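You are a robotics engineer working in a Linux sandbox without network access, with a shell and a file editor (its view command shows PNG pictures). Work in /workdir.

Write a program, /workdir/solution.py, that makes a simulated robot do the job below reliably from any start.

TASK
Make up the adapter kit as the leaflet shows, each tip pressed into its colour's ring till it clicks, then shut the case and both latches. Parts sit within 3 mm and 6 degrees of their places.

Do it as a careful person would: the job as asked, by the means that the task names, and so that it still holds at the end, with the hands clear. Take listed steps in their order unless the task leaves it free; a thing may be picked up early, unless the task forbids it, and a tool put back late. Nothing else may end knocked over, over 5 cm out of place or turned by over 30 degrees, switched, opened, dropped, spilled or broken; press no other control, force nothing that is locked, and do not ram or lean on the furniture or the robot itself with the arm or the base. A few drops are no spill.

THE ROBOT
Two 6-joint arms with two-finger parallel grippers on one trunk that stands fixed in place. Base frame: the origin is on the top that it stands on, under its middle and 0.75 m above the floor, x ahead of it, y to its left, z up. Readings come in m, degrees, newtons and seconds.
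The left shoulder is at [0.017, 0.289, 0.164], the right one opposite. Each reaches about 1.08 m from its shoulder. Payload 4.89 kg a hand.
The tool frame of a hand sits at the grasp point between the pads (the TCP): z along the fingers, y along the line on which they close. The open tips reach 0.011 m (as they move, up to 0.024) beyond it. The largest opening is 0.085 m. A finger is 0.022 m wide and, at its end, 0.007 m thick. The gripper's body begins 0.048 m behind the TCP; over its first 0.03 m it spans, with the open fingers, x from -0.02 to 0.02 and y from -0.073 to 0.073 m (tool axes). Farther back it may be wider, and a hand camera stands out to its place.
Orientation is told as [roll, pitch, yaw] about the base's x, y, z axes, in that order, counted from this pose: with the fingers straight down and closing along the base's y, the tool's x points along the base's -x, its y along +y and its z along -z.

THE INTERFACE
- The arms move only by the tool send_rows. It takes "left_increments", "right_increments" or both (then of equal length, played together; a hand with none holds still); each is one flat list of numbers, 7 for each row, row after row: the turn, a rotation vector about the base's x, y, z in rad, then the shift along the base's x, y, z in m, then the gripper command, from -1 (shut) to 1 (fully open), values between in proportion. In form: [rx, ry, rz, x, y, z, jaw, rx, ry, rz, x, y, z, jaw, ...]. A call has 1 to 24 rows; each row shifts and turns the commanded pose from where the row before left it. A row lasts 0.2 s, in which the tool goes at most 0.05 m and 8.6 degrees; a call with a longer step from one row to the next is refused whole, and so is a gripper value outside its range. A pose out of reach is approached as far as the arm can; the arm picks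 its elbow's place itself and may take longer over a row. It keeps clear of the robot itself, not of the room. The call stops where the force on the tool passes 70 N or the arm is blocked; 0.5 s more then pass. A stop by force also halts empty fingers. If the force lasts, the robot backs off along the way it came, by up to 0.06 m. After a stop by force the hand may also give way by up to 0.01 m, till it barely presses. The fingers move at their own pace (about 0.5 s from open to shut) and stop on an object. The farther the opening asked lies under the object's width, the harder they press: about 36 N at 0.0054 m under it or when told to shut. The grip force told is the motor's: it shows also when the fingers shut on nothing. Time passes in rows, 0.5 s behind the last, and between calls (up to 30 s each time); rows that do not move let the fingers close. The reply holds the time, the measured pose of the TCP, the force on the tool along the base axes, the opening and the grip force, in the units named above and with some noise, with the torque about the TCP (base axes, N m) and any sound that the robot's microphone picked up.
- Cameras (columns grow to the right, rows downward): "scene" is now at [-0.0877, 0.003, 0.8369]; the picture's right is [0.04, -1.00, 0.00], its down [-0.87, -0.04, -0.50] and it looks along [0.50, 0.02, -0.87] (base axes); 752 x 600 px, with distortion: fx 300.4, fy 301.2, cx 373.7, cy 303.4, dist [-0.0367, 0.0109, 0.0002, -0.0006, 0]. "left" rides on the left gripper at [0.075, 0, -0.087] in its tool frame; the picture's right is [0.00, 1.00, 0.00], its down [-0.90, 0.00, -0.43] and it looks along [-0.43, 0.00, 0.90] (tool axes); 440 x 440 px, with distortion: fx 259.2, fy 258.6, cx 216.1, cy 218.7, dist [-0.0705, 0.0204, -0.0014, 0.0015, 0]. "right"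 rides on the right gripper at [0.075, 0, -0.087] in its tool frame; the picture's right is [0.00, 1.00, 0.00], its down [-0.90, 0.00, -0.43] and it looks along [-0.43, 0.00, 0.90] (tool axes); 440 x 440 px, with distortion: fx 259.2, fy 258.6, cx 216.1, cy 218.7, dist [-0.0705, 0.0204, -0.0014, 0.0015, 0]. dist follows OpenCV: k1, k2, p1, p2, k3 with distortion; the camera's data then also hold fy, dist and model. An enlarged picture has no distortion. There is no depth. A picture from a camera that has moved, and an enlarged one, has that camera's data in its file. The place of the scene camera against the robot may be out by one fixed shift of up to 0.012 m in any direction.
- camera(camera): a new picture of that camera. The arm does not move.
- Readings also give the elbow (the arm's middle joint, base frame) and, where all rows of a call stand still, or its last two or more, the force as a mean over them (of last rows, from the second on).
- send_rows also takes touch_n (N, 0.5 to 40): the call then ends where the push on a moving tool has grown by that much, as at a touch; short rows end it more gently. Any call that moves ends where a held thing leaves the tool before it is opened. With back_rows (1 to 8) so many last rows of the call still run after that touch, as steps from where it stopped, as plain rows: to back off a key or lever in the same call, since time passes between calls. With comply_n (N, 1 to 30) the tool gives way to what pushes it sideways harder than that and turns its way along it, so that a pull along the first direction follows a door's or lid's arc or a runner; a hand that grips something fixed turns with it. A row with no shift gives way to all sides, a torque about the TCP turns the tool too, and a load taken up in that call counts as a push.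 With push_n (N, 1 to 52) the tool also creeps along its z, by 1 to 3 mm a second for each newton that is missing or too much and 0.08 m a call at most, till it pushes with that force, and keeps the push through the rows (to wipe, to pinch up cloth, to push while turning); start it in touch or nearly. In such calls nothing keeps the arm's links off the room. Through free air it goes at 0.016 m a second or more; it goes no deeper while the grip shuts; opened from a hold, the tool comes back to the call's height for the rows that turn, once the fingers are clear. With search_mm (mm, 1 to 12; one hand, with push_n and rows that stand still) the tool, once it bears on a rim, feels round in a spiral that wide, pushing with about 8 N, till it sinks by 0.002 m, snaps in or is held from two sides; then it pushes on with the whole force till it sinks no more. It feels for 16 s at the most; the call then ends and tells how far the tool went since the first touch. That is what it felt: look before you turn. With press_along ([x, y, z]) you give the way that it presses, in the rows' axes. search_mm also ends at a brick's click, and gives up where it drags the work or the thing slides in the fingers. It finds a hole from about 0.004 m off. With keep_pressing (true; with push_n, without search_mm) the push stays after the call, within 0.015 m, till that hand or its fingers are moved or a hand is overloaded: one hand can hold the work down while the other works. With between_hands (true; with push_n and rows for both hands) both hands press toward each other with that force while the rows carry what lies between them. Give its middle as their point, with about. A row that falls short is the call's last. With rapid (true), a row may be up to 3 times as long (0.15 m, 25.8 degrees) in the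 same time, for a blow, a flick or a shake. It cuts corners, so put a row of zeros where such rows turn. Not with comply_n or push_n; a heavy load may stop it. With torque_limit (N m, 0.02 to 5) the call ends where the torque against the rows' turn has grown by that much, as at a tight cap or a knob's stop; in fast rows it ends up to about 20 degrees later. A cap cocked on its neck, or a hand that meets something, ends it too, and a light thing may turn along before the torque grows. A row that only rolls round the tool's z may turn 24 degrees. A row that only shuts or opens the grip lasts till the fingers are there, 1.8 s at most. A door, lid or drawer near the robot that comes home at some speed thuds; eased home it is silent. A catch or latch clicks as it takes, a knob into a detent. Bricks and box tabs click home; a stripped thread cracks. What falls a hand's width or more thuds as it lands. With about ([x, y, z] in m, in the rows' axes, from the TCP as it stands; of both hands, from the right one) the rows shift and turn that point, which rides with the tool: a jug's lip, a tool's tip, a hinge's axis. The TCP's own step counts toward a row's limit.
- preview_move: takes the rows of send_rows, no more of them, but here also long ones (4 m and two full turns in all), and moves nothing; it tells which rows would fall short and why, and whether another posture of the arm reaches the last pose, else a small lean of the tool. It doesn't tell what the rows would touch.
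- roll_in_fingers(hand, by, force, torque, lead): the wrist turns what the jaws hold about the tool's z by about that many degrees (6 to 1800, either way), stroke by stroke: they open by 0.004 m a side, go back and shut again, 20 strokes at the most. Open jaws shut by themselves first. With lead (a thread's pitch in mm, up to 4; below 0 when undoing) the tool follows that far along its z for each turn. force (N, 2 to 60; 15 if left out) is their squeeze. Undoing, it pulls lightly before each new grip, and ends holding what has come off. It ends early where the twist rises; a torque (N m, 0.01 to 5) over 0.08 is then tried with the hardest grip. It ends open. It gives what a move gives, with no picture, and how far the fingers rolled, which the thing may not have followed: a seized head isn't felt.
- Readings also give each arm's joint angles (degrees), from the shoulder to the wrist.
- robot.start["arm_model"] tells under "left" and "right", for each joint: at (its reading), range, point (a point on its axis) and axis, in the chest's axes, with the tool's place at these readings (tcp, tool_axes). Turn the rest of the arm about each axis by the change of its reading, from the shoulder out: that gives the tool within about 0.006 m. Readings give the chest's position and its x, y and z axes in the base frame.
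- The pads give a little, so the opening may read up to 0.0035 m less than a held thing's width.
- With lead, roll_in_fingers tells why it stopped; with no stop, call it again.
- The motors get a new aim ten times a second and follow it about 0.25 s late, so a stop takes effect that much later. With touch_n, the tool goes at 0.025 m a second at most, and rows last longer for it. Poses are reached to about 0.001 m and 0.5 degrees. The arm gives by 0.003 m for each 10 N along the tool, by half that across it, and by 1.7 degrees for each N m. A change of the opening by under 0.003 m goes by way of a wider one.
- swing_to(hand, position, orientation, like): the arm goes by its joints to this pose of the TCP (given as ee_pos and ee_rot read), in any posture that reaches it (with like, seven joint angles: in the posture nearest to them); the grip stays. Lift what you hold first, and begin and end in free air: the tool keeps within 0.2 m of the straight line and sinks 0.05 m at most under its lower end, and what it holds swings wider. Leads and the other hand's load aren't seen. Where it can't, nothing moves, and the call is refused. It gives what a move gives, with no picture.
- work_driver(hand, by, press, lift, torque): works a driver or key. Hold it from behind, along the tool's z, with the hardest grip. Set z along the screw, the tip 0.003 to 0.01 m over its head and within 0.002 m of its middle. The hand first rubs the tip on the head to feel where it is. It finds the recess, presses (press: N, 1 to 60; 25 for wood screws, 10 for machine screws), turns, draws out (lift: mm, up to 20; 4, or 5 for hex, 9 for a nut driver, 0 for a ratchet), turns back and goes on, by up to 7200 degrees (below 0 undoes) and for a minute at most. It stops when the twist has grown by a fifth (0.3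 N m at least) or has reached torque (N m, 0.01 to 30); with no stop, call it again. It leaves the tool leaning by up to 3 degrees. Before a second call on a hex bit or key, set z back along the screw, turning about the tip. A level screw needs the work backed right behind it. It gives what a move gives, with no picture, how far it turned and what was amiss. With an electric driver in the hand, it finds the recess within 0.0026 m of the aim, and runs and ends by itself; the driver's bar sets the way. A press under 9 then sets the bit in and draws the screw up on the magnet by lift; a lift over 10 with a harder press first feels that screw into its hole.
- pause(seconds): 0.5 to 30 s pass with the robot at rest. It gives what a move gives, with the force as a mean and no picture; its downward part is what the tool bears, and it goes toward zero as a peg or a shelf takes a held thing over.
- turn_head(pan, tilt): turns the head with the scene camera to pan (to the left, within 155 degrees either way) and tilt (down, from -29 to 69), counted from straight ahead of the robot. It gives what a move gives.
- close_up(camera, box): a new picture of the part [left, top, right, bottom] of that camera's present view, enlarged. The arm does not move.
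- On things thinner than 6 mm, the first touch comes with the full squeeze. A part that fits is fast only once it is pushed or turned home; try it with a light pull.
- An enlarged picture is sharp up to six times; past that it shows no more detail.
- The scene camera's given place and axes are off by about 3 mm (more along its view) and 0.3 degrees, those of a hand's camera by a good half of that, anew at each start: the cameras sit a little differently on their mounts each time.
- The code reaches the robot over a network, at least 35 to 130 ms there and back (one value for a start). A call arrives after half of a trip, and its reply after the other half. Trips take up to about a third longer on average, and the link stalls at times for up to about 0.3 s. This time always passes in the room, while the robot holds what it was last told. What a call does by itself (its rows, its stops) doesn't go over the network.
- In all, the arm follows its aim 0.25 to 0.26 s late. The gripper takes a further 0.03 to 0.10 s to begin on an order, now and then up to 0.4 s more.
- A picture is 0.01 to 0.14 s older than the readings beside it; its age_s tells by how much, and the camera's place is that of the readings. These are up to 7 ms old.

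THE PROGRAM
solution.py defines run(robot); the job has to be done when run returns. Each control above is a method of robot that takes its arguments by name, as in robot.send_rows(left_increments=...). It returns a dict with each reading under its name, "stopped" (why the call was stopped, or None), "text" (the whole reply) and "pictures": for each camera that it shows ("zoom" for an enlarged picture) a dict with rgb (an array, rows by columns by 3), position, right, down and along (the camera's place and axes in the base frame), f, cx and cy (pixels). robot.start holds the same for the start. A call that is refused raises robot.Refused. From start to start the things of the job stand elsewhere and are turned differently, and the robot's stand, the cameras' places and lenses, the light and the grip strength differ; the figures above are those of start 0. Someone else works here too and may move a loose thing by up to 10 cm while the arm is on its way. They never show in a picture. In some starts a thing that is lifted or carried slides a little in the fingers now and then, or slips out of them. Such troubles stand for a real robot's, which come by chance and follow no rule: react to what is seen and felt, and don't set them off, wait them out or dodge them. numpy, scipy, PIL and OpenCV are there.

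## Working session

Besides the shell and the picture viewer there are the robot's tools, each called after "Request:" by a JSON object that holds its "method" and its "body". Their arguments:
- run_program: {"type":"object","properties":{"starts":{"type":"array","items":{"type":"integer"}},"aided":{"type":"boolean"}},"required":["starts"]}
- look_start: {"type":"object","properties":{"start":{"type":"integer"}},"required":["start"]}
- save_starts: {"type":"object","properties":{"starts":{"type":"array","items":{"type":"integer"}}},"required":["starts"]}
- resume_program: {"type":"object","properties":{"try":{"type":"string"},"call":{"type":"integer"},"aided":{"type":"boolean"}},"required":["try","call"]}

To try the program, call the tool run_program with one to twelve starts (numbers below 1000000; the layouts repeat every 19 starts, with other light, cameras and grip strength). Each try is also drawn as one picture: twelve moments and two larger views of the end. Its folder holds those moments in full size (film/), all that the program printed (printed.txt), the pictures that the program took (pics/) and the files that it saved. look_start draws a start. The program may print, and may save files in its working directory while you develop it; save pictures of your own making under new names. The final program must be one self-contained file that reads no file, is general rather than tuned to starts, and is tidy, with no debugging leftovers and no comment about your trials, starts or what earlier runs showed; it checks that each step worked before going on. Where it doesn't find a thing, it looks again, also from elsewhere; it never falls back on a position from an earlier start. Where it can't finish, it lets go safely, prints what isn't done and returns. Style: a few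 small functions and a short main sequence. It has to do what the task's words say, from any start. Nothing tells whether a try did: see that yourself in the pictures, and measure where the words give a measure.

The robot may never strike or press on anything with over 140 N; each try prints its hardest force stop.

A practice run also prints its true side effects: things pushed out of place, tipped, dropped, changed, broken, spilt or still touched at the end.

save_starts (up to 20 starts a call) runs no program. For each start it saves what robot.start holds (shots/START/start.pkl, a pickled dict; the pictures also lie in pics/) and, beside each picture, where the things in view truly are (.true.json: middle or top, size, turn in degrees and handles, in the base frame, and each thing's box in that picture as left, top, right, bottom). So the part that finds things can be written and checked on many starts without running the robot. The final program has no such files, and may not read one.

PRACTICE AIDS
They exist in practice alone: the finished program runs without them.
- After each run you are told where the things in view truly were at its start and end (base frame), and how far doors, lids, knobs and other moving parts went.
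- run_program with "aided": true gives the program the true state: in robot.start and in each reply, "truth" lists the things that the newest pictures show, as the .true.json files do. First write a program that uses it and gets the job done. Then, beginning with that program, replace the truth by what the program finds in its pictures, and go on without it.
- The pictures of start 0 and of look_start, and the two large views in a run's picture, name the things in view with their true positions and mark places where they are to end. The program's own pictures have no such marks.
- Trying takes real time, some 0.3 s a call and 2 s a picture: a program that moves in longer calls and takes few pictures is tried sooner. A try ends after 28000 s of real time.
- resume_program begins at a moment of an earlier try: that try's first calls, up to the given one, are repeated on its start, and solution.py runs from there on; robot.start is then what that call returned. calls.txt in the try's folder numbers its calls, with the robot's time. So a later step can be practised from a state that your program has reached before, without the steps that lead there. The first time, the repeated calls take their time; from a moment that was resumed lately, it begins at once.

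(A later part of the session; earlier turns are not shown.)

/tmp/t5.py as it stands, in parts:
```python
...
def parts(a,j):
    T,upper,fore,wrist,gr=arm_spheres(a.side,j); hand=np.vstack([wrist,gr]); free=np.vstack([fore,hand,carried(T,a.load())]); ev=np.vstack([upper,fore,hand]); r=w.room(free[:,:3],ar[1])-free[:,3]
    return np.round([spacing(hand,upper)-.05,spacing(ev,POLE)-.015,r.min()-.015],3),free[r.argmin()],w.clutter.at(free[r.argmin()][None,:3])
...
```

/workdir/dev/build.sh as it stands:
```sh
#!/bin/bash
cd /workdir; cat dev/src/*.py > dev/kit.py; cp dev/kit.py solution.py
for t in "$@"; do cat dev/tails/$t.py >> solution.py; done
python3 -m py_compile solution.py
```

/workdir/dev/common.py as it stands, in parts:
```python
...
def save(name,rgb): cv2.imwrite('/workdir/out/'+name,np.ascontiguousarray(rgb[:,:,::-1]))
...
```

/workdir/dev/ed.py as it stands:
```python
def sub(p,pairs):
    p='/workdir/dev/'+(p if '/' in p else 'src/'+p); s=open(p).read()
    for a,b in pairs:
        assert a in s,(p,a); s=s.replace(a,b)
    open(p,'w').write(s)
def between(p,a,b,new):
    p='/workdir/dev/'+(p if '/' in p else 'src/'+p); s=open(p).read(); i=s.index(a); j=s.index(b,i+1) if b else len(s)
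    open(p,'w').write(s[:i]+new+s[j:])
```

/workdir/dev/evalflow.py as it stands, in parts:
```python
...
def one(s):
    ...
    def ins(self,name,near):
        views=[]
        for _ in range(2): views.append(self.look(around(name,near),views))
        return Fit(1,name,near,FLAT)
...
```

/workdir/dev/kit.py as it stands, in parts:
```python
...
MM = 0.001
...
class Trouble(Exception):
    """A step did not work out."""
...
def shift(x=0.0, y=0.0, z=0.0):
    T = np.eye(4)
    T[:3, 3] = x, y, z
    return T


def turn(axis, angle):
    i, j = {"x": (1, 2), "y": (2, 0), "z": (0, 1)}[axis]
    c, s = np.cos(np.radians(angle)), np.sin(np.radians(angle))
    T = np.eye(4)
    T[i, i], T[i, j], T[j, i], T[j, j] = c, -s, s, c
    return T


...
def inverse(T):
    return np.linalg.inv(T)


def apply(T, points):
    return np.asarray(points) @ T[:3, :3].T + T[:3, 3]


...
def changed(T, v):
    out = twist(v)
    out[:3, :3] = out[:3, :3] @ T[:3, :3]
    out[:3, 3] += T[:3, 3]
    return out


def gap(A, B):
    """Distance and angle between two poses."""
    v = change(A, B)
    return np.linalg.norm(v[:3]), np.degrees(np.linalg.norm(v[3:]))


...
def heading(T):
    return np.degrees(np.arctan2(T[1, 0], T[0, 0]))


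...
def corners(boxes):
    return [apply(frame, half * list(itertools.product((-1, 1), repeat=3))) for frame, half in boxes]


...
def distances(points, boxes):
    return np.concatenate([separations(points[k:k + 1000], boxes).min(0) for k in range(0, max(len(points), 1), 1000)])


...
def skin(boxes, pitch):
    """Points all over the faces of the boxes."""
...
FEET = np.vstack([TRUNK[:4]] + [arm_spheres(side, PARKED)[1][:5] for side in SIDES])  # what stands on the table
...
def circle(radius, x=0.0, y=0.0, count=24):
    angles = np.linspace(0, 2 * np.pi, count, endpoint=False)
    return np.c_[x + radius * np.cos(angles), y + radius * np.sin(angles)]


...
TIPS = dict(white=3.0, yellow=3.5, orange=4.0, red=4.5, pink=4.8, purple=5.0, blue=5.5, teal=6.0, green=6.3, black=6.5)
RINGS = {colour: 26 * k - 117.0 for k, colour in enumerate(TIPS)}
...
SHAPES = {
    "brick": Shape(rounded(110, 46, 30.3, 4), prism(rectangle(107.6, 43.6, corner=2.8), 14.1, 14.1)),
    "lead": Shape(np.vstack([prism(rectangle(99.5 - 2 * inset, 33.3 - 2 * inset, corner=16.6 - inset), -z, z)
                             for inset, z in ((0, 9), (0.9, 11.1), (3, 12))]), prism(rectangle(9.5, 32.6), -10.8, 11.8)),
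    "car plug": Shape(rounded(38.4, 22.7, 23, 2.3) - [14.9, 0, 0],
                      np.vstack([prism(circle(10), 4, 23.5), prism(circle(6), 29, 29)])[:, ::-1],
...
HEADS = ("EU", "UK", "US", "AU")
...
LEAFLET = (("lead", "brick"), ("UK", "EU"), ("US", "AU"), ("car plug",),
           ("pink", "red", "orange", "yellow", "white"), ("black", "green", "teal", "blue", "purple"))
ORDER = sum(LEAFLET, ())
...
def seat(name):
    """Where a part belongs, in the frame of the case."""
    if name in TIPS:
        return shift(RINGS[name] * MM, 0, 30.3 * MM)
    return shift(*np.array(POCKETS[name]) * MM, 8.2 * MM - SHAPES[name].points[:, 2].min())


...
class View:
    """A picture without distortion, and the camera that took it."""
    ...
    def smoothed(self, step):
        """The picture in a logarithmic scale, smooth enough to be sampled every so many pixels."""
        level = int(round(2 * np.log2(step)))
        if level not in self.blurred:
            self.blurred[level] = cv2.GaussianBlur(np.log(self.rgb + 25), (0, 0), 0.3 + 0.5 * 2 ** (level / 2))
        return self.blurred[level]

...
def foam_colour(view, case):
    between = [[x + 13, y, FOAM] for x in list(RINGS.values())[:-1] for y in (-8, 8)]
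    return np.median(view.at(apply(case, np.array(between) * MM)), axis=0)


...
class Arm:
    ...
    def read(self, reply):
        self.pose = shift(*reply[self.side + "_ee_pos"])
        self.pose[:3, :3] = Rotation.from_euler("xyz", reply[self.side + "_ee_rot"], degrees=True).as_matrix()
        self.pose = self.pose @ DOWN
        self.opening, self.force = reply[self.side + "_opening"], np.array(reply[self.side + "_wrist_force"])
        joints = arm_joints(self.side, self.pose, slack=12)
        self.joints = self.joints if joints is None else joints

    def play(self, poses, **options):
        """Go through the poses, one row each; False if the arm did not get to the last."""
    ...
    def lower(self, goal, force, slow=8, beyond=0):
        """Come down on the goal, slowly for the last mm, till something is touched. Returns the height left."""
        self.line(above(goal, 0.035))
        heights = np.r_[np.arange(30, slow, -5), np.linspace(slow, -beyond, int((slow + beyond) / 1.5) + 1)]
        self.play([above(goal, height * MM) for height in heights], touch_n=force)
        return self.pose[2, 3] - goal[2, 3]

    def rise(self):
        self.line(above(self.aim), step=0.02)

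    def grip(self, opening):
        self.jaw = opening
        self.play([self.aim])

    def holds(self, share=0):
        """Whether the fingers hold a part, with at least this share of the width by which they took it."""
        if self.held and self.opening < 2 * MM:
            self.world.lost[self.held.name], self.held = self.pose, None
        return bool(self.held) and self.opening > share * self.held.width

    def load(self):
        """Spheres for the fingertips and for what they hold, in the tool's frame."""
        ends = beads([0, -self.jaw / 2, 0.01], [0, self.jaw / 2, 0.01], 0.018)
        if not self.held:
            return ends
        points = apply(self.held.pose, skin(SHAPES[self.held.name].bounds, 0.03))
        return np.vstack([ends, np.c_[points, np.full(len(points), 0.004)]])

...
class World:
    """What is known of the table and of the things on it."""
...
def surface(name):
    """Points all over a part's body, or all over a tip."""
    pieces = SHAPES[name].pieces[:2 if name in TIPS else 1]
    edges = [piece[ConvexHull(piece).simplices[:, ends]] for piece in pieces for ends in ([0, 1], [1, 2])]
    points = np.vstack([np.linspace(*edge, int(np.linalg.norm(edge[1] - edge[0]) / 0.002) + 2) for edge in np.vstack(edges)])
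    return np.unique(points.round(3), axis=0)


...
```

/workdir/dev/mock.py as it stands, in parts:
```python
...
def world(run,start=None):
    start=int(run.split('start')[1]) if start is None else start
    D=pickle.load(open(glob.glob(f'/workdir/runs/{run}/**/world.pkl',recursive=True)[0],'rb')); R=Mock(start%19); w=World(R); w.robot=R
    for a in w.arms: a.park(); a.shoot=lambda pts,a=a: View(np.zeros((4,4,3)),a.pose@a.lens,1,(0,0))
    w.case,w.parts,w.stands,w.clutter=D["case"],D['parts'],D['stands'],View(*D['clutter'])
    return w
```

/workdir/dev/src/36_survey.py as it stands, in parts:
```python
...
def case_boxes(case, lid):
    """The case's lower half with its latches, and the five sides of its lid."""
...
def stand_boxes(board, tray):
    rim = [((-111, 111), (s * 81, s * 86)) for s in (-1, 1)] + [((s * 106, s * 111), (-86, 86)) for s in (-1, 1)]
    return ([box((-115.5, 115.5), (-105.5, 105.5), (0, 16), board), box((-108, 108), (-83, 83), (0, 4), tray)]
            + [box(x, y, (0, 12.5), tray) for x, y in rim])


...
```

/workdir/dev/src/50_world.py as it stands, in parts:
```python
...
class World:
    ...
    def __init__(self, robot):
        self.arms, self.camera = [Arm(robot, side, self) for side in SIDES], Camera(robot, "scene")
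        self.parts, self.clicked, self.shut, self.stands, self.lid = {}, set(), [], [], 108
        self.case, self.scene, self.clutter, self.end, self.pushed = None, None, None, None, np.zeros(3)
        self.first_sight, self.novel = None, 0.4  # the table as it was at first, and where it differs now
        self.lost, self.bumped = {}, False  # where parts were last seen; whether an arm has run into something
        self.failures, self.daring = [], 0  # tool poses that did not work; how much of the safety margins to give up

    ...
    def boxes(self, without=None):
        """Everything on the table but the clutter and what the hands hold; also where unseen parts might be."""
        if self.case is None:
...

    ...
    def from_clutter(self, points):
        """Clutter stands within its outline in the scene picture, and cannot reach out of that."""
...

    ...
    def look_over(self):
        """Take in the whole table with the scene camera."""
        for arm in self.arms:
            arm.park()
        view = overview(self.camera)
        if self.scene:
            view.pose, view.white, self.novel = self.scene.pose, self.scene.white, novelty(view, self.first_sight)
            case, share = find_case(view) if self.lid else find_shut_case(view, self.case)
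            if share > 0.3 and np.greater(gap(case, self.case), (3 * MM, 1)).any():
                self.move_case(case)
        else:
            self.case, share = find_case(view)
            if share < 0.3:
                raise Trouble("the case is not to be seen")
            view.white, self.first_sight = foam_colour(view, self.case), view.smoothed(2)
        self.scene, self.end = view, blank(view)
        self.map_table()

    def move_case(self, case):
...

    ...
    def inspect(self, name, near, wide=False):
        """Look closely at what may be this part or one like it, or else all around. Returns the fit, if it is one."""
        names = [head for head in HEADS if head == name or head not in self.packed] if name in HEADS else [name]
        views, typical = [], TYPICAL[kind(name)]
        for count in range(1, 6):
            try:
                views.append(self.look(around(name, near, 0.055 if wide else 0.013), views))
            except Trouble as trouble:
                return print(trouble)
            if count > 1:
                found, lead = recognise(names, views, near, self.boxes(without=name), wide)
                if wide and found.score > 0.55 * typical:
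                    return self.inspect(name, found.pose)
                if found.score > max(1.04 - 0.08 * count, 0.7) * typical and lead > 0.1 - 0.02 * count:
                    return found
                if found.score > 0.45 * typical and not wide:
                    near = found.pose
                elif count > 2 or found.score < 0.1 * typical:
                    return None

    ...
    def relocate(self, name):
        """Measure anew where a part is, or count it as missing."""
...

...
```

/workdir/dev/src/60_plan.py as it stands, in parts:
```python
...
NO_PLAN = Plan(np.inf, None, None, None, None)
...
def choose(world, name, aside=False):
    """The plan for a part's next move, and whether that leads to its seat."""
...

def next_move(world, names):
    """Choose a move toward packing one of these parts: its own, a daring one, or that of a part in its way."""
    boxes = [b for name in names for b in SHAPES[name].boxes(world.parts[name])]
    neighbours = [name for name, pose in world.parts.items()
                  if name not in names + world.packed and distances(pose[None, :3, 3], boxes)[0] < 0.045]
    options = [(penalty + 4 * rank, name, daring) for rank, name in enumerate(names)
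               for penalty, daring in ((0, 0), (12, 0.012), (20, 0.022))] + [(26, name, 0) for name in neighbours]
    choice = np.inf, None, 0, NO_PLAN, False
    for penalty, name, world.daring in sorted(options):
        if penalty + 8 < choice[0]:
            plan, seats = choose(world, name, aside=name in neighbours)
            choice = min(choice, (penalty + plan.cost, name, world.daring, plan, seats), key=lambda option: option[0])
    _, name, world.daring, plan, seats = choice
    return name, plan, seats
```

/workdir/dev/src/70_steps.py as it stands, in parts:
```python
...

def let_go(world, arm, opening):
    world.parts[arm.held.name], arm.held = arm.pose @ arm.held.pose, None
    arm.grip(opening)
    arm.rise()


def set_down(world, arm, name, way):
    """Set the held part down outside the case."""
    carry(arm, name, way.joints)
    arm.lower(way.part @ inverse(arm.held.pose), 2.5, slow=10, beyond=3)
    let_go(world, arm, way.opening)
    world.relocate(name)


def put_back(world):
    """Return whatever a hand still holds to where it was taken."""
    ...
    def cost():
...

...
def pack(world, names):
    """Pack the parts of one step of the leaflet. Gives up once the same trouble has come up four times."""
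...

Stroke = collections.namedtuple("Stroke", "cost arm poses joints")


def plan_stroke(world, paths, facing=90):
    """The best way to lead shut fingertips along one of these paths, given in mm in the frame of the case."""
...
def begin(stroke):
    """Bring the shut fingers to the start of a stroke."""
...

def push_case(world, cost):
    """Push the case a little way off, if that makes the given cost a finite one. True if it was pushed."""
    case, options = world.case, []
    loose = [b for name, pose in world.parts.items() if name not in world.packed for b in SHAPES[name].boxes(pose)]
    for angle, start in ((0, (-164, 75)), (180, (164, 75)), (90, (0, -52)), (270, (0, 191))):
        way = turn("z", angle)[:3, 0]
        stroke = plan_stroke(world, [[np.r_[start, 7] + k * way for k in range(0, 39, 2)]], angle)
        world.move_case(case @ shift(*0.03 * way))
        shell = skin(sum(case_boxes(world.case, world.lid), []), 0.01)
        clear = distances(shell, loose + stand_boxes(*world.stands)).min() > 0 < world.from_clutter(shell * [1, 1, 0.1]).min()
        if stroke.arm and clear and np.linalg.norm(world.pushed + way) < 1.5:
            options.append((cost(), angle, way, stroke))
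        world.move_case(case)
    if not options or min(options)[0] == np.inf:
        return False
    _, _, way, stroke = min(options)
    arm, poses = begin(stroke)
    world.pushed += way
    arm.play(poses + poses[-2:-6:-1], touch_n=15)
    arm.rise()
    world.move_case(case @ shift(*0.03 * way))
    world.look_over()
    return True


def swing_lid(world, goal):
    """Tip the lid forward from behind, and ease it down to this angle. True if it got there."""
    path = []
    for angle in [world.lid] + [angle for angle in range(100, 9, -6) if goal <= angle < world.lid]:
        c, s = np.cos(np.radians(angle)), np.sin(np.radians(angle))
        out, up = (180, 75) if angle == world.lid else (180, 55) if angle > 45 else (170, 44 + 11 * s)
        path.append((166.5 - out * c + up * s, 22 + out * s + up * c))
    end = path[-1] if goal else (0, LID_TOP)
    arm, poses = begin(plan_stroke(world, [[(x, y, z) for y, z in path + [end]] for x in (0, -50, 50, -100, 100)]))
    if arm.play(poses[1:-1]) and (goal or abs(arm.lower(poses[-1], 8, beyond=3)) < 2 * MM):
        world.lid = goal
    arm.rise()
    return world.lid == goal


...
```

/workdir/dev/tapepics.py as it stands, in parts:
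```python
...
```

```bash
cd /workdir/dev; export OMP_NUM_THREADS=1
cat > t1.py <<'E'
from mock import *
im=np.full((700,1100,3),255,np.uint8)
def px(p): return np.int32(np.c_[550-p[:,1]*1000,650-p[:,0]*1000])
rows=[]
for s in range(19):
    w=world(f'off/{s}',s); lower,lid=case_boxes(w.case,108)
    for c in corners(lower[:1]+stand_boxes(*w.stands)[:1]): cv2.polylines(im,[cv2.convexHull(px(c))],True,(200,200,200),1)
    bx=inverse(w.stands[0])
    print(s,'case',np.round(apply(w.case,[0,.062,0])[:2]*1000),round(heading(w.case)),'board',np.round(w.stands[0][:2,3]*1000),round(heading(w.stands[0])),'tray',np.round(w.stands[1][:2,3]*1000),
      'gap case-tray',round(distances(skin(lower,0.005),stand_boxes(*w.stands)[1:]).min()*1000),'case-board',round(distances(skin(lower,0.005),stand_boxes(*w.stands)[:1]).min()*1000), 'on board',[n for n,p in w.parts.items() if (abs(apply(bx,p[:3,3]))[:2]<[.115,.105]).all()])
    for n,p in w.parts.items():
        P=apply(p,SHAPES[n].points); lying=p[2,2]<0.5
        cv2.circle(im,tuple(int(x) for x in px(p[None,:3,3])[0]),3,(255,0,0) if n in HEADS else (0,160,0) if n in TIPS and lying else (0,0,255) if n in TIPS else (0,0,0),-1)
        rows.append((round(distances(P,lower).min()*1000),round(distances(P*[1,1,0]+[0,0,.1],lid).min()*1000),s,n,lying))
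print(sorted(rows)[:14]); print(sorted(rows,key=lambda r:r[1])[:14])
import os; os.remove('/workdir/out/o.png'); save('o.png',im)
E
python3 t1.py; sed -n 1,200p src/36_survey.py
```

```text
0 case [310. 125.] -91 board [ 281. -201.] -90 tray [284. 374.] gap case-tray 15 case-board 63 on board ['UK', 'purple']
1 case [307. 122.] -87 board [ 280. -201.] -90 tray [285. 374.] gap case-tray 17 case-board 58 on board ['UK', 'EU']
2 case [341.  66.] -94 board [ 330. -250.] -90 tray [336. 349.] gap case-tray 36 case-board 48 on board ['EU', 'US']
3 case [367.  67.] 85 board [ 331. -250.] -90 tray [355. 367.] gap case-tray 63 case-board 50 on board ['UK', 'AU', 'purple']
4 case [355.  50.] -90 board [ 330. -250.] -90 tray [334. 325.] gap case-tray 43 case-board 40 on board ['AU']
5 case [354.  70.] -87 board [ 330. -251.] -90 tray [338. 335.] gap case-tray 20 case-board 55 on board ['US', 'AU']
6 case [355.  49.] -90 board [ 331. -251.] -90 tray [322. 345.] gap case-tray 61 case-board 40 on board ['UK', 'AU']
7 case [356.  50.] -90 board [ 331. -250.] -90 tray [323. 337.] gap case-tray 50 case-board 39 on board ['UK', 'EU']
8 case [355.  72.] -87 board [ 331. -251.] -90 tray [368. 327.] gap case-tray 20 case-board 58 on board ['US']
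9 case [275.  67.] 165 board [ 330. -250.] -90 tray [363. 308.] gap case-tray 13 case-board 59 on board ['EU']
10 case [308. 114.] -88 board [ 279. -200.] -90 tray [285. 375.] gap case-tray 26 case-board 50 on board ['US', 'AU']
11 case [323.  59.] -96 board [ 330. -251.] -90 tray [332. 352.] gap case-tray 42 case-board 38 on board ['UK', 'EU', 'US', 'AU']
12 case [310. 117.] -91 board [ 279. -200.] -90 tray [269. 395.] gap case-tray 38 case-board 55 on board ['US']
13 case [285. 103.] -87 board [ 280. -201.] -90 tray [271. 372.] gap case-tray 37 case-board 38 on board ['UK', 'US', 'AU']
14 case [305. 101.] -90 board [ 280. -199.] -90 tray [296. 404.] gap case-tray 72 case-board 39 on board ['US', 'AU', 'blue']
15 case [305. 100.] -90 board [ 280. -199.] -90 tray [297. 419.] gap case-tray 61 case-board 39 on board ['EU', 'US', 'white']
16 case [305. 100.] -90 board [ 281. -200.] -90 tray [273. 389.] gap case-tray 52 case-board 40 on board ['UK', 'EU']
17 case [355.  50.] -90 board [ 331. -250.] -90 tray [342. 352.] gap case-tray 45 case-board 39 on board ['UK', 'EU', 'white']
18 case [355. 100.] -90 board [ 329. -199.] -90 tray [369. 390.] gap case-tray 38 case-board 39 on board ['UK', 'EU']
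[(0, 85, 4, 'EU', np.True_), (2, 130, 18, 'pink', np.True_), (3, 80, 11, 'green', np.True_), (4, 106, 6, 'purple', np.True_), (4, 162, 4, 'purple', np.True_), (5, 198, 16, 'pink', np.True_), (5, 240, 7, 'white', np.True_), (7, 255, 6, 'black', np.False_), (11, 259, 0, 'black', np.True_), (11, 259, 4, 'green', np.False_), (13, 261, 10, 'blue', np.False_), (14, 118, 17, 'purple', np.False_), (15, 181, 15, 'teal', np.False_), (15, 261, 15, 'pink', np.False_)]
[(29, 9, 9, 'green', np.False_), (28, 15, 13, 'car plug', np.False_), (84, 19, 9, 'EU', np.False_), (35, 31, 10, 'car plug', np.False_), (35, 32, 4, 'lead', np.False_), (42, 37, 9, 'orange', np.False_), (27, 38, 17, 'AU', np.False_), (50, 41, 3, 'red', np.False_), (45, 47, 13, 'EU', np.False_), (49, 48, 6, 'car plug', np.False_), (48, 50, 7, 'pink', np.True_), (23, 50, 15, 'yellow', np.False_), (46, 56, 0, 'blue', np.False_), (53, 57, 8, 'brick', np.False_)]


# ---------------------------------------------------------------- surveying the table

def overview(camera):
    """The table as the scene camera sees it, laid together from enlarged pictures and seen from above."""
    eye, pitch, image = camera.whole.eye, 0.7 * MM, np.zeros((828, 1657, 3), np.float32)
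    view = View(image, shift(*eye) @ turn("z", 90) @ DOWN, eye[2] / pitch, ([0.58, 0.66] - eye[1::-1]) / pitch)
    tiles = [camera.shoot(camera.whole.pose, prism(rectangle(0.3, 0.39, x, y), 0, 0))
             for x in (0.21, 0.5) for y in (-0.385, 0, 0.385)]
    square = prism(rectangle(0.2, 0.2, 0.3), 0, 0)[::2]
    for border, tile in itertools.product((6, 0), tiles):
        warp = cv2.getPerspectiveTransform(np.float32(tile.project(square) + border), np.float32(view.project(square)))
        padded = np.pad(tile.rgb, [(border, border), (border, border), (0, 0)], "edge")
        cv2.warpPerspective(padded, warp, image.shape[1::-1], view.rgb, borderMode=cv2.BORDER_TRANSPARENT)
    return view


def novelty(view, old):
    """How much each pixel differs from all that lay near it in an older picture, from 0 to 1."""
    new, near = view.smoothed(2), np.ones((7, 7), np.uint8)
    return ramp(np.maximum(new - cv2.dilate(old, near), cv2.erode(old, near) - new).max(2), 0.05, 0.15)


def case_boxes(case, lid):
    """The case's lower half with its latches, and the five sides of its lid."""
    hinge = case @ shift(0, 0.1665, 0.022) @ turn("x", -lid)
    return ([box((-143, 143), (-31, 163), (0, FOAM), case), box((-145, 145), (159, 172), (0, 27), case),
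             box((-145, 145), (-33, -28), (0, 22), case)]
            + [box((s * 140, s * 145), (-33, 163), (0, 22), case) for s in (-1, 1)]
            + [box((x - 17, x + 17), (-69, -31), (0, 20), case) for x in (-80, 80)],
            [box((-146, 146), (-199, 0), (38, 43), hinge)]
            + [box((-146, 146), y, (0, 43), hinge) for y in ((-8, 0), (-203, -194))]
            + [box((s * 140, s * 146), (-199, 0), (0, 43), hinge) for s in (-1, 1)])


def find_stands(view, case, angle):
    """The poses of the board and of the tray."""
    lower, lid = case_boxes(case, angle)
    poses = []
    for shape, paint in ((BOARD, "board"), (TRAY, "grey")):
        like = likeness(view, paint) * ramp(view.bright, 0.3, 0.5)
        like[silhouette(view, corners(lid))] = 0.3
        like[silhouette(view, corners(lower))] = 0
        length, width, _ = np.ptp(shape.points, axis=0) / MM
        top = shape.points[:, 2].max()
        _, pose = match(view, like, patch(length, width, 5 * MM, 5, 20), top, 5 * MM, range(0, 180, 4))
        starts = [shift(x, y, -top) @ pose @ turn("z", spin) for spin in range(0, 360, 90)
                  for x, y in itertools.product((-0.012, 0, 0.012), repeat=2)]
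        fits = [refine(shape, start, [view], FLAT, (8, 5, 3, 2, 1.3, 1), lid) for start in starts]
        poses.append(max(fits, key=lambda f: f[1])[0])
    return poses


def stand_boxes(board, tray):
    rim = [((-111, 111), (s * 81, s * 86)) for s in (-1, 1)] + [((s * 106, s * 111), (-86, 86)) for s in (-1, 1)]
    return ([box((-115.5, 115.5), (-105.5, 105.5), (0, 16), board), box((-108, 108), (-83, 83), (0, 4), tray)]
            + [box(x, y, (0, 12.5), tray) for x, y in rim])


def blank(view):
    """Paint the parked arms, and the floor beyond the table's right end, as bare table. Returns that end's y."""
    spheres = np.vstack([TRUNK[:4]] + [arm_spheres(side, PARKED)[1] for side in SIDES])
    arms = silhouette(view, [ball(s[:3], s[3] + 0.012) for s in spheres if s[2] < 0.6])
    arms[int(view.project([0.108, 0, 0])[1]):] = True
    floor = np.logical_and.accumulate((likeness(view, "wood") < 0.5).mean(0)[::-1] > 0.85)[::-1]
    view.rgb[arms | floor] = view.white * PAINT["wood"]
    view.forget()
    return view.at_height(np.array([np.sum(~floor), 0]), 0)[1]


def find_clutter(view, boxes):
    """A coarse view that holds the distances from any clutter, and from such as is big enough to be tall."""
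    def patches(mask, radius):
        disc = np.hypot(*np.mgrid[-radius:radius + 1, -radius:radius + 1]) < radius + 0.5
        core = ndimage.binary_opening(np.pad(mask, 20, "edge"), disc)[20:-20, 20:-20]
        return ndimage.binary_dilation(core, iterations=radius // 2, mask=mask)

    strange = cv2.blur(unlikeness(view, ["wood", "shade"]).clip(0, 0.11), (9, 9)) > 0.062
    strange = (strange & ~silhouette(view, corners(boxes), 5 * MM))[::6, ::6]
    strange = patches(strange, 8) | patches(strange & (unlikeness(view, ["white"])[::6, ::6] > 0.15), 3)
    strange[0, 0], size = True, 6 * view.pixel_size(np.zeros(3))
    _, labels, stats, _ = cv2.connectedComponentsWithStats(np.uint8(strange))
    big = strange & ((stats[:, 1] == 0) | (stats[:, 2:4].max(1) * size > 0.16))[labels]
    signed = [ndimage.distance_transform_edt(~mask) - ndimage.distance_transform_edt(mask) for mask in (strange, big)]
    return View(np.dstack(signed) * size, view.pose, view.f / 6, view.centre / 6)


def spot(view, name, free):
    """The score and rough pose of the likeliest place of a part, among the pixels that are free."""
    like = likeness(view, {"lead": "blue", "brick": "grey"}.get(name, paint_of(name))) * free
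    if name in TIPS:
        return match(view, like, patch(18, 10, MM, 4, 6), 19 * MM, MM, range(0, 180, 30))
    if name in HEADS:
        return match(view, like, patch(38, 34, 2 * MM, 8, 6), 19 * MM, 2 * MM, range(0, 90, 30))
    if name == "car plug":
        return match(view, like, patch(60, 24, 2 * MM, 5, 6), 16 * MM, 2 * MM, range(0, 180, 10))
    if name == "lead":  # by its blue tie
        score, pose = match(view, like, patch(9, 32, MM, 2, 5), 23 * MM, MM, range(0, 180, 15))
        return score, shift(z=-8 * MM) @ pose
    size = view.pixel_size(view.at_height(view.middle, 0))  # the brick, by its plain top with edges all round
    edges = ramp(ndimage.gaussian_gradient_magnitude(np.log(view.bright + 0.1), MM / size) * MM / size, 0.008, 0.03)
    top, rim = patch(98, 34, 2 * MM, 3, 4).clip(0), patch(98, 34, 2 * MM, 3, 4).clip(None, 0) / -2
    image = np.dstack([like * ramp(view.bright, 0.4, 0.8), edges * free])
    score, pose = match(view, image, np.dstack([top, rim - top]), 30 * MM, 2 * MM, range(0, 180, 5))
    return score - 0.9, shift(z=-13 * MM) @ pose
```

View /workdir/out/o.png

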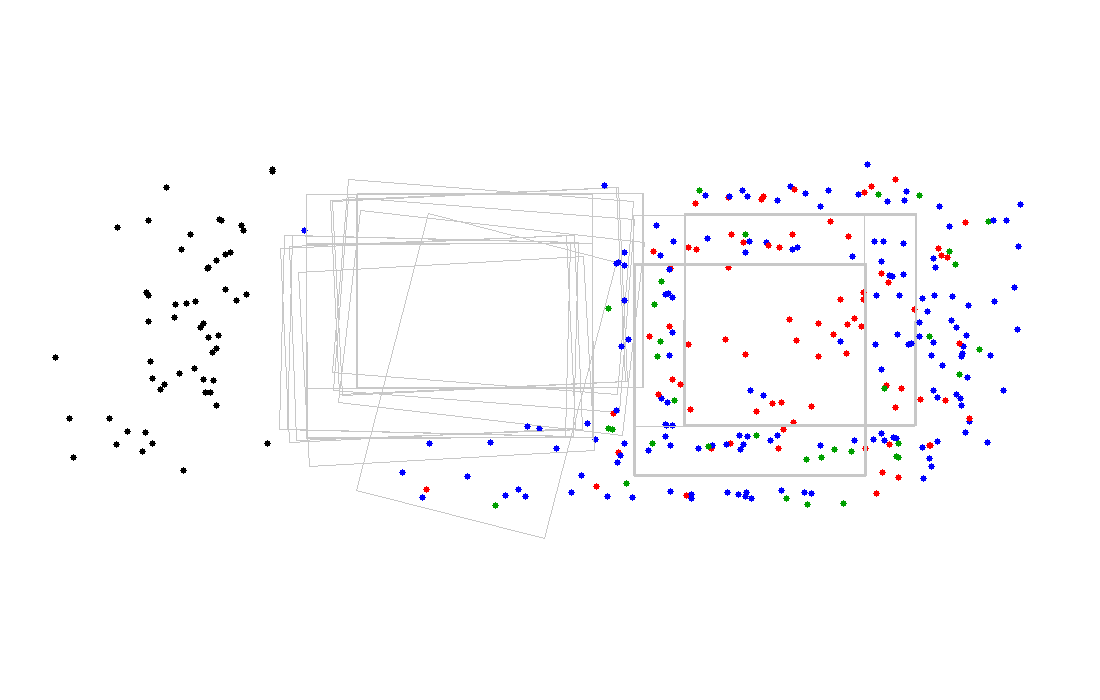

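```bash
cd /workdir/dev; export OMP_NUM_THREADS=1; cp -r src src_1730
python3 - <<'E'
from ed import sub, between
sub('50_world.py',[("if found.score > max(1.04 - 0.08 * count, 0.7) * typical and lead > 0.1 - 0.02 * count:","if found.score > (0.88, 0.8, 0.72, 0.6)[count - 2] * typical and lead > 0.1 - 0.02 * count:")])
sub('70_steps.py',[('''def let_go(world, arm, opening):
    world.parts[arm.held.name], arm.held = arm.pose @ arm.held.pose, None
    arm.grip(opening)
    arm.rise()
''','''def let_go(world, arm, opening):
    if arm.holds():
        world.parts[arm.held.name], arm.held = arm.pose @ arm.held.pose, None
    arm.grip(opening)
    arm.rise()
'''),
('''    let_go(world, arm, way.opening)
    world.relocate(name)
''','''    let_go(world, arm, way.opening)
    if name not in world.parts:
        raise Trouble("the %s has slipped out of the fingers" % name)
    world.relocate(name)
''')])
between('70_steps.py','def push_case','def swing_lid','''def push_case(world, cost):
    """Push the case a little way off, if that makes the given cost a finite one. True if it was pushed."""
    case, options = world.case, [(np.inf, None, None)]
    loose = [b for name, pose in world.parts.items() if name not in world.packed for b in SHAPES[name].boxes(pose)]
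    for (angle, start), length in itertools.product(PUSHES.items(), (26, 42)):
        way = turn("z", angle)[:3, 0]
        stroke = plan_stroke(world, [[np.r_[start, 7] + k * way for k in range(0, length + 9, 2)]], angle)
        world.move_case(case @ shift(*length * MM * way))
        shell = skin(sum(case_boxes(world.case, world.lid), []), 0.01)
        room = min(distances(shell, loose + stand_boxes(*world.stands)).min(), world.from_clutter(shell * [1, 1, 0.1]).min())
        if stroke.arm and room > 0 and gap(world.case, world.home)[0] < 45 * MM:
            options.append((cost() + length / 4, world.case, stroke))
        world.move_case(case)
    _, pushed, stroke = min(options, key=lambda option: option[0])
    if stroke:
        arm, poses = begin(stroke)
        arm.play(poses + poses[-2:-6:-1], touch_n=15)
        arm.rise()
        world.move_case(pushed)
        world.look_over()
    return bool(stroke)


''')
sub('70_steps.py',[('''Stroke = collections.namedtuple("Stroke", "cost arm poses joints")
''','''Stroke = collections.namedtuple("Stroke", "cost arm poses joints")
PUSHES = {0: (-164, 75), 90: (0, -52), 180: (164, 75), 270: (0, 191)}  # for each way, where the fingers start
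''')])
sub('50_world.py',[("        self.case, self.scene, self.clutter, self.end, self.pushed = None, None, None, None, np.zeros(3)\n","        self.case, self.home, self.scene, self.clutter, self.end = None, None, None, None, None\n"),
("            view.white, self.first_sight = foam_colour(view, self.case), view.smoothed(2)\n","            self.home, view.white, self.first_sight = self.case, foam_colour(view, self.case), view.smoothed(2)\n")])
sub('./mock.py',[("View(*D['clutter'])\n","View(*D['clutter']); w.home=w.case\n")])
E
./build.sh full dbg; cat evalflow.py
cd ../runs; for f in 02[6-9]_*/log.txt 03*/log.txt; do grep -B40 -E "slipped|shifted|left the tool" $f | grep -q . && awk -v f=$f '/DROP/{d=NR} /take \(/{t=$0} /(seat_part|set_down).*TROUBLE.*(slipped|shifted)/{ if (NR-d>14 || !d) print f, $0; }' $f; done | cut -c1-150
```

```text
"offline run of the whole sequence with perfect sight"
import sys,time,traceback
from mock import *
from multiprocessing import Pool
cv2.setNumThreads(1)
def one(s):
    w=world(f'off/{s}',s); R=w.robot; out=[]; R.floor=0; calls=[0]; t0=time.process_time()
    if s==9: w.parts['green']=shift(0.395,-0.11,0.006)@turn('z',176+90)@turn('y',90)@shift(z=0.005)
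    send=R.send_rows
    def sr(**k):
        r=send(**k); r['text']='heard: click snap'; calls[0]+=1
        for a in SIDES: r[a+'_opening']=max(r[a+'_opening'],R.floor)
        return r
    R.send_rows=sr
    def tk(world,name,plan):
        R.floor=plan.grip.width
        if world.daring: out.append('daring '+name)
        return TAKE(world,name,plan)
    def ins(self,name,near):
        views=[]
        for _ in range(2): views.append(self.look(around(name,near),views))
        return Fit(1,name,near,FLAT)
    World.look_over=lambda s:out.append('look_over')
    kit.take=tk; World.shows=lambda *a:True; World.inspect=ins; kit.rate=lambda *a:1; kit.refine=lambda sh,p,*a,**k:(p,[1]); kit.print=lambda *a:out.append(' '.join(map(str,a)))
    Arm.lower=lambda self,goal,force,slow=8,beyond=0: LOWER(self,goal,force,slow,0)
    try:
        for n in ORDER:
            try: w.inspect(n,w.parts[n])
            except Trouble as e: out.append(f'inspect {n}: {e}')
        rows0=R.rows
        for names in LEAFLET:
            try: pack(w,names)
            except Trouble as e:
                out.append(str(e))
                for n in names:
                    if n not in w.packed: w.parts[n]=w.case@seat(n); w.clicked.add(n)
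        R.floor=0; assert swing_lid(w,0)
        for x in (-80,80): assert shut_latch(w,x)
        for a in w.arms: a.park()
    except Exception as e: out.append(traceback.format_exc()[-600:])
    print(s,f'cpu {time.process_time()-t0:.0f}s rows {rows0}+{R.rows-rows0} calls {calls[0]}',dict(collections.Counter(out)),flush=True)
TAKE,LOWER=kit.take,Arm.lower
if __name__=='__main__': Pool(2,maxtasksperchild=1).map(one,[int(a) for a in sys.argv[1:]] or range(19),1)
026_start0/log.txt  179  395 seat_part (_,left,_) TROUBLE a part has slipped out of the fingers
026_start2/log.txt  108  245 seat_part (_,left,_) TROUBLE a part has slipped out of the fingers
027_start10/log.txt  223  443 seat_part (_,left,red,_) TROUBLE the red has shifted in the fingers
027_start10/log.txt  225  446 set_down (_,left,red,_) TROUBLE the red has slipped out of the fingers
027_start5/log.txt  151  359 set_down (_,right,lead,_) TROUBLE the lead has slipped out of the fingers
027_start5/log.txt  202  460 seat_part (_,left,UK,_) TROUBLE the UK has shifted in the fingers
027_start5/log.txt  310  660 seat_part (_,right,pink,_) TROUBLE the pink has shifted in the fingers
028_start15/log.txt  349  706 set_down (_,left,purple,_) TROUBLE the purple has slipped out of the fingers
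028_start2/log.txt  143  320 seat_part (_,left,UK,_) TROUBLE the UK has slipped out of the fingers
032_start21/log.txt  346  677 seat_part (_,right,black,_) TROUBLE the black has slipped out of the fingers
032_start37/log.txt  135  285 seat_part (_,left,UK,_) TROUBLE the UK has slipped out of the fingers
032_start9/log.txt  191  425 seat_part (_,left,US,_) TROUBLE the US has slipped out of the fingers
033_start0/log.txt  196  418 seat_part (_,left,EU,_) TROUBLE the EU has slipped out of the fingers
033_start0/log.txt  553 1185 seat_part (_,right,green,_) TROUBLE the green has slipped out of the fingers
```

```bash
cd /workdir/dev; export OMP_NUM_THREADS=1
cat > evalmix.py <<'E'
"evalmix.py A B: offline flow on made-up layouts (parts borrowed from other layouts)"
import sys,evalflow,mock
from mock import *
from multiprocessing import Pool
ALL=[pickle.load(open(f'/workdir/runs/off/{"9b" if s==99 else s}/world.pkl','rb')) for s in range(19)]
def mixed(seed):
    rng=np.random.default_rng(seed); s=seed%19; w=mock.world(f'off/{s}',s); own=w.parts; w.parts={}; env=w.boxes()
    def ok(n,p):
        P=np.vstack([apply(p,SHAPES[n].points),apply(p,surface(n))]); others=[b for m,q in w.parts.items() for b in SHAPES[m].boxes(q)]
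        lower,lid=case_boxes(w.case,108)
        return distances(P,lower+lid).min()>0.002 and (not others or distances(P,others).min()>0.008) and w.from_clutter(P*[1,1,0.1]).min()>0.012 and (np.linalg.norm(P[:,None]-FEET[:,:3],axis=2)-FEET[:,3]).min()>0.02
    for _ in range(30):
        D=ALL[rng.integers(19)]; T=shift(*(w.stands[1]-D['stands'][1])[:3,3]); w.parts={}
        for n in ('brick','lead','car plug'):
            if n in D['parts'] and ok(n,T@D['parts'][n]) and distances(apply(T@D['parts'][n],SHAPES[n].points),env).min()>-0.0015: w.parts[n]=T@D['parts'][n]
        if len(w.parts)==3: break
    else: w.parts={n:own[n] for n in ('brick','lead','car plug')}
    for n in (*HEADS,*TIPS):
        while 1:
            D=ALL[rng.integers(19)]; m=rng.choice(HEADS if n in HEADS else list(TIPS)); p=shift(*(w.stands[0]-D['stands'][0])[:3,3])@D['parts'][m]
            if n in HEADS and p[2,2]<0.99 and m!=n: continue
            if distances(apply(p,SHAPES[n].points),env[-23:]).min()>0.004 or p[2,2]>0.999:
                q=shift(*rng.normal(size=2)*0.008)@changed(p,np.r_[0,0,0,0,0,rng.uniform(0,6.28)])
                if distances(apply(q,SHAPES[n].points),env).min()>0.001: p=q
            if ok(n,p) and distances(apply(p,SHAPES[n].points)[:50],env).min()>-0.0015: w.parts[n]=p; break
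    return w
def one(seed):
    evalflow.world=lambda *a:mixed(seed); evalflow.one(seed+1000)
if __name__=='__main__': Pool(2,maxtasksperchild=1).map(one,range(int(sys.argv[1]),int(sys.argv[2])) if len(sys.argv)==3 else map(int,sys.argv[1:]),1)
E
python3 - <<'E'
from ed import sub
sub('./evalflow.py',[("def ins(self,name,near):","def ins(self,name,near,wide=False):"),("                out.append(str(e))\n","                out.append('FAILED '+str([n for n in names if n not in w.packed]))\n"),
("    World.look_over=lambda s:out.append('look_over')\n","    World.look_over=lambda s:out.append('look_over'); World.measure_case=lambda s:out.append('measure')\n")])
E
nohup python3 evalmix.py 0 57 > /tmp/mix.txt 2>&1 &
sleep 300; cat /tmp/mix.txt
```

```text
1001 cpu 37s rows 439+1676 calls 263 {}
1002 cpu 32s rows 454+1536 calls 241 {}
1000 cpu 91s rows 502+1926 calls 305 {'daring brick': 1}
1003 cpu 113s rows 495+1940 calls 287 {}
1004 cpu 133s rows 435+1547 calls 264 {'look_over': 1}
1005 cpu 40s rows 496+1588 calls 255 {}
1007 cpu 37s rows 464+1662 calls 257 {}
1006 cpu 49s rows 494+1749 calls 278 {}
```

```bash
cd /workdir/dev; cat src/30_vision.py; sed -n '/^ 5[5-9][0-9] /p' ../runs/033_start11/log.txt | cut -c1-170 | head -30; python3 tapepics.py 033_start11 4 0.7 553 555 557 559 343 345 347 360
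```

```text
# ---------------------------------------------------------------- pictures

def camera_pose(picture):
    T = shift(*picture["position"])
    T[:3, :3] = np.transpose([picture["right"], picture["down"], picture["along"]])
    return T


class View:
    """A picture without distortion, and the camera that took it."""

    def __init__(self, rgb, pose, f, centre, covers=(), white=None):
        self.rgb, self.pose, self.f, self.centre = np.asarray(rgb, np.float32), pose, f, np.array(centre)
        self.covers = list(covers)  # boxes that were in the way then
        self.white = white  # the foam's colour in this camera
        self.forget()

    def forget(self):
        """Drop the images that were derived from the picture."""
        self.apart, self.bright, self.blurred, self.likes = None, None, {}, {}

    @property
    def eye(self):
        return self.pose[:3, 3]

    @property
    def middle(self):
        return np.array(self.rgb.shape[1::-1]) / 2

    def project(self, points):
        seen = (np.asarray(points) - self.eye) @ self.pose[:3, :3]
        return self.f * seen[..., :2] / np.maximum(seen[..., 2:], 0.01) + self.centre

    def ray(self, pixels):
        way = (pixels - self.centre) / self.f @ self.pose[:3, :2].T + self.pose[:3, 2]
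        return way / np.linalg.norm(way, axis=-1, keepdims=True)

    def at_height(self, pixels, z):
        way = self.ray(pixels)
        return self.eye + way * (z - self.eye[2]) / np.minimum(way[..., 2:], -0.05)

    def inside(self, pixels, border=2):
        return ((pixels > border) & (pixels < np.array(self.rgb.shape[1::-1]) - 1 - border)).all(-1)

    def pixel_size(self, point):
        return (point - self.eye) @ self.pose[:3, 2] / self.f

    def smoothed(self, step):
        """The picture in a logarithmic scale, smooth enough to be sampled every so many pixels."""
        level = int(round(2 * np.log2(step)))
        if level not in self.blurred:
            self.blurred[level] = cv2.GaussianBlur(np.log(self.rgb + 25), (0, 0), 0.3 + 0.5 * 2 ** (level / 2))
        return self.blurred[level]

    def sample(self, pixels, image=None):
        image = self.rgb if image is None else image
        return cv2.remap(image, np.float32(pixels), None, cv2.INTER_LINEAR, borderMode=cv2.BORDER_REPLICATE)

    def at(self, points):
        return self.sample(self.project(points)[None])[0]


class Camera:
    """Takes enlarged pictures, and knows how it truly sits on its mount."""

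    def __init__(self, robot, name):
        self.robot, self.name, self.offset, self.error, self.white = robot, name, np.zeros(3), np.eye(4), None
        picture = robot.camera(camera=name)["pictures"][name]
        self.whole = View(picture["rgb"], camera_pose(picture), picture["f"], (picture["cx"], picture["cy"]))

    def shoot(self, pose, points, covers=()):
        """A picture that holds these points, with the camera at this pose."""
        self.whole.pose = pose
        pixels, size = self.whole.project(points), np.array(self.whole.rgb.shape[1::-1])
        span = size * np.clip((np.ptp(pixels, axis=0) / size).max(), 1 / 6, 1)
        corner = np.clip((pixels.min(0) + pixels.max(0) - span) / 2, 0, size - span)
        part = [int(v) for v in np.r_[corner, corner + span].round()]
        picture = self.robot.close_up(camera=self.name, box=part)["pictures"]["zoom"]
        return View(picture["rgb"], shift(*-self.offset) @ camera_pose(picture) @ self.error, picture["f"],
                    (picture["cx"] - 0.5, picture["cy"] - 0.5), covers, self.white)
 551 1266 look_over (_) -> None 4s
 555 1278 recognise .. -> ((0.556,yellow,[351.0 105.6 25.3 y171 t90],..),0.143) 
 559 1284 recognise .. -> ((0.693,yellow,[351.2 105.9 25.3 y-9 t90],..),0.298) 
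 559 1284     found yellow 0.69 truth-belief [0.0, 0.2, -0.3] tilt 90/90 yaw -9.0/-9
 559 1284 inspect (_,yellow,[351.0 105.6 25.3 y171 t90]) -> (0.693,yellow,[351.2 105.9 25.3 y-9 t90],..) 
 559 1284     found yellow 0.69 truth-belief [0.0, 0.2, -0.3] tilt 90/90 yaw -9.0/-9
 559 1284 inspect (_,yellow,[299.2 125.5 25.0 y0 t0]) -> (0.693,yellow,[351.2 105.9 25.3 y-9 t90],..) 4s
 559 1284 survey (_,(red,orange,yellow,white)) -> None 
 559 1284 find_again (_,(red,orange,yellow,white)) -> None 8s
 559 1284 choose (_,red) -> (Plan(left 6.1+4.1+0.8 p90 w33 o38),False) 6s
 559 1284 choose (_,orange) -> (None,False) 3s
 559 1284 choose (_,yellow) -> (None,False) 3s
 559 1284 next_move (_,(red,orange,yellow,white)) -> (red,Plan(left 6.1+4.1+0.8 p90 w33 o38),False) 13s
 561 1303     fit shows red [1.4, -0.2, 0.0] [0.0, -0.0, -0.1] [0.62] truth-belief [1.0, -0.0, 0.1] tilt 90/90 yaw 97.0/96
 561 1303     rate red 0.58
 563 1306     play l 11 {'touch_n': 3} True miss [-0.6, 1.1, 0.2] F [-0.3, 0.5, -1.0] open 0.0382
 563 1306 lower (left,[308.8 -111.6 29.1 y96 t175],3) -> 0.0 
 565 1309 take (_,red,Plan(left 6.1+4.1+0.8 p90 w33 o38)) -> None 
 566 1312 carry (left,red,[54.608, 35.836, 77.825, 110.76, 85.926, -125.495]) -> None 
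 568 1316     send_rows {'touch_n': 2.5} stopped: stopped in row 13 (left hand): the force on the tool changed by as much as was asked []
 568 1316     play l 13 {'touch_n': 2.5} False miss [-0.4, -0.5, 2.7] F [0.4, 0.6, 1.3] open 0.0329
 568 1316 lower (left,[340.7 -234.6 45.3 y0 t175],2.5) -> -0.0 
 574 1322 recognise .. -> ((0.699,red,[345.4 -230.3 21.9 y1 t90],..),0.309) 
 574 1322     found red 0.7 truth-belief [-0.5, 0.3, 0.1] tilt 90/90 yaw 1.0/1
 574 1322 inspect (_,red,[345.8 -230.1 21.7 y0 t90]) -> (0.699,red,[345.4 -230.3 21.9 y1 t90],..) 
 574 1322 set_down (_,left,red,_) -> None 
 574 1322 choose (_,red) -> (Plan(right 3.2+3.2+1.6 p30 w12 o26),True) 
 574 1322 next_move (_,(red,orange,yellow,white)) -> (red,Plan(right 3.2+3.2+1.6 p30 w12 o26),True) 
 577 1333     fit shows red [-1.0, 1.1, 0.0] [0.0, 0.0, 0.3] [0.72] truth-belief [-0.5, 0.3, 0.1] tilt 90/90 yaw 1.0/1
 577 1333     rate red 0.61
```

View /workdir/out/o.png

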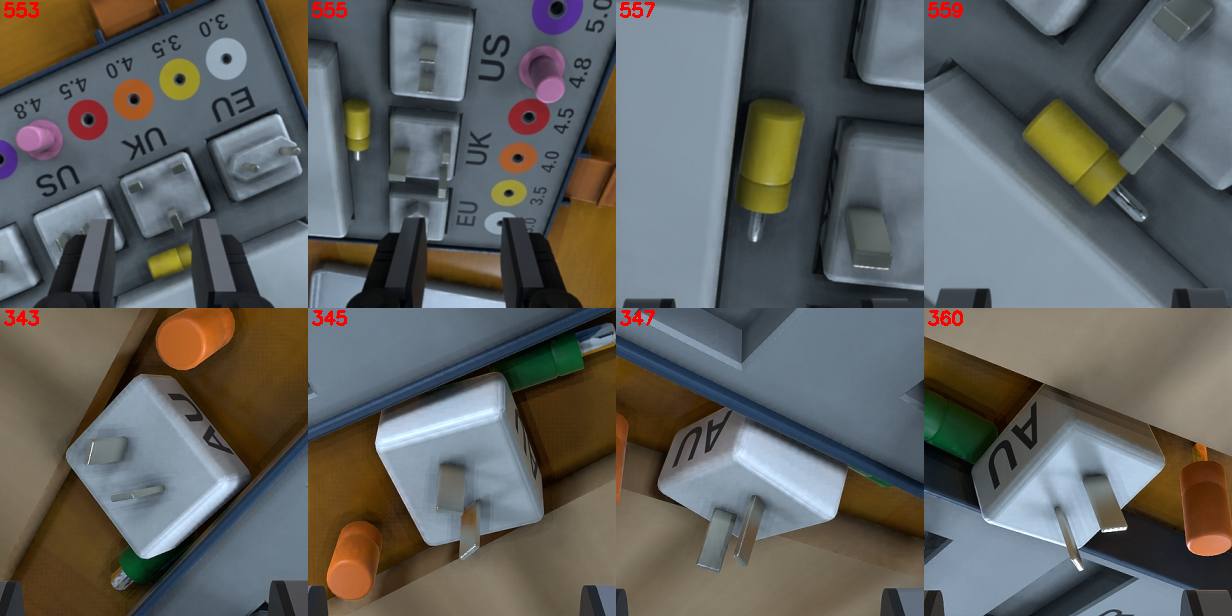

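```bash
cd /workdir/dev; export OMP_NUM_THREADS=1
python3 - <<'E'
from ed import sub, between
s=open('src/60_plan.py').read(); s=s[:s.index('def next_move')]+'''def blocks(world, name, names):
    """Whether one of these parts could be got at if that part were gone."""
    pose = world.parts.pop(name)
    free = any(choose(world, other)[0].arm for other in names)
    world.parts[name] = pose
    return free


def next_move(world, names):
    """Choose a move toward packing one of these parts: its own, a daring one, or that of a part in its way."""
    boxes, packed = [b for name in names for b in SHAPES[name].boxes(world.parts[name])], world.packed
    neighbours = [name for name, pose in world.parts.items() if name not in names
                  and not (name in packed and name in TIPS) and distances(apply(pose, surface(name)), boxes).min() < 0.03]
    options = [(penalty + 4 * rank, name, daring) for rank, name in enumerate(names)
               for penalty, daring in ((0, 0), (12, 0.012), (20, 0.022))]
    options += [(70 if name in packed else 26, name, 0) for name in neighbours]
    choice = np.inf, None, 0, NO_PLAN, False
    for penalty, name, world.daring in sorted(options):
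        if penalty + 8 < choice[0] and (name not in packed or blocks(world, name, names)):
            plan, seats = choose(world, name, aside=name in neighbours)
            choice = min(choice, (penalty + plan.cost, name, world.daring, plan, seats), key=lambda option: option[0])
    _, name, world.daring, plan, seats = choice
    return name, plan, seats
'''
open('src/60_plan.py','w').write(s)
sub('70_steps.py',[("        for names in LEAFLET:\n            pack(world, names)\n","        for names in (*LEAFLET, ORDER):  # the last round is for what had to be taken out again\n            pack(world, names)\n")])
E
cat > mcdrop.py <<'E'
"Monte Carlo: a tip dropped in the case"
import sys,time
from mock import *
from multiprocessing import Pool
cv2.setNumThreads(1)
def scene(seed):
    rng=np.random.default_rng(seed); s=[0,1,2,4,6,8,3,10][seed%8]; w=world(f'off/{s}',s); n=ORDER[7+rng.integers(10)]
    for m in ORDER[:ORDER.index(n)]: w.parts[m]=w.case@seat(m); w.clicked.add(m)
    boxes=w.boxes(without=n); pts=kit.surface(n)
    while 1:
        c=w.case@shift(RINGS[n]*MM+rng.normal()*0.04,rng.uniform(-0.03,0.04) if seed<100 else rng.uniform(0.04,0.16),0.0253)@turn('z',rng.uniform(0,360))@turn('y',90)
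        for _ in range(60):
            P=apply(c,pts); P=P[P[:,2]>0.0205]; d=distances(P,boxes)
            if d.min()>-0.0001: break
            T=[changed(c,np.r_[rng.normal(size=2)*0.0007,0,0,0,rng.normal()*0.05]) for _ in range(8)]
            c=max(T,key=lambda t:np.minimum(distances(apply(t,pts[::3])[apply(t,pts[::3])[:,2]>0.0205],boxes),0).sum())
        else: continue
        l=inverse(w.case)@c
        if abs(l[0,3])<0.135 and 0.158>l[1,3]>-0.028: break
    w.parts[n]=c; return w,n,l
def one(seed):
    w,n,l=scene(seed); t=time.time(); m,p,s=next_move(w,[n])
    print(seed,n,np.round(l[:2,3]*1000),round(np.degrees(np.arctan2(l[1,2],l[0,2]))),m,p.arm and (round(p.grip.cost,1),round(p.pick.cost,1),p.grip.width,p.grip.askew,s),round(time.time()-t),flush=True); return bool(p.arm)
if __name__=='__main__':
    r=Pool(2).map(one,range(int(sys.argv[1]),int(sys.argv[2])),1); print(np.mean(r))
E
sleep 500; cat /tmp/mix.txt
```

```text
1001 cpu 37s rows 439+1676 calls 263 {}
1002 cpu 32s rows 454+1536 calls 241 {}
1000 cpu 91s rows 502+1926 calls 305 {'daring brick': 1}
1003 cpu 113s rows 495+1940 calls 287 {}
1004 cpu 133s rows 435+1547 calls 264 {'look_over': 1}
1005 cpu 40s rows 496+1588 calls 255 {}
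1007 cpu 37s rows 464+1662 calls 257 {}
1006 cpu 49s rows 494+1749 calls 278 {}
1008 cpu 49s rows 494+1649 calls 268 {'daring car plug': 1}
1010 cpu 34s rows 468+1581 calls 244 {'daring lead': 1}
1011 cpu 56s rows 482+1927 calls 288 {}
1012 cpu 71s rows 488+1943 calls 289 {}
1009 cpu 206s rows 534+1808 calls 268 {'daring EU': 1, 'no clear way for the left arm': 4, "FAILED ['pink', 'red', 'orange', 'yellow', 'white']": 1, 'measure': 1}
1013 cpu 53s rows 533+1770 calls 272 {}
1014 cpu 79s rows 498+1881 calls 285 {}
1015 cpu 35s rows 503+1543 calls 245 {}
1017 cpu 31s rows 475+1537 calls 246 {}
1016 cpu 62s rows 527+1692 calls 272 {}
1018 cpu 30s rows 448+1624 calls 255 {}
1019 cpu 48s rows 470+1874 calls 287 {}
1020 cpu 75s rows 426+1867 calls 287 {'daring brick': 1}
1021 cpu 47s rows 479+1529 calls 249 {}
1023 cpu 52s rows 493+1658 calls 269 {}
1024 cpu 37s rows 565+1462 calls 256 {}
1025 cpu 28s rows 478+1445 calls 238 {}
```

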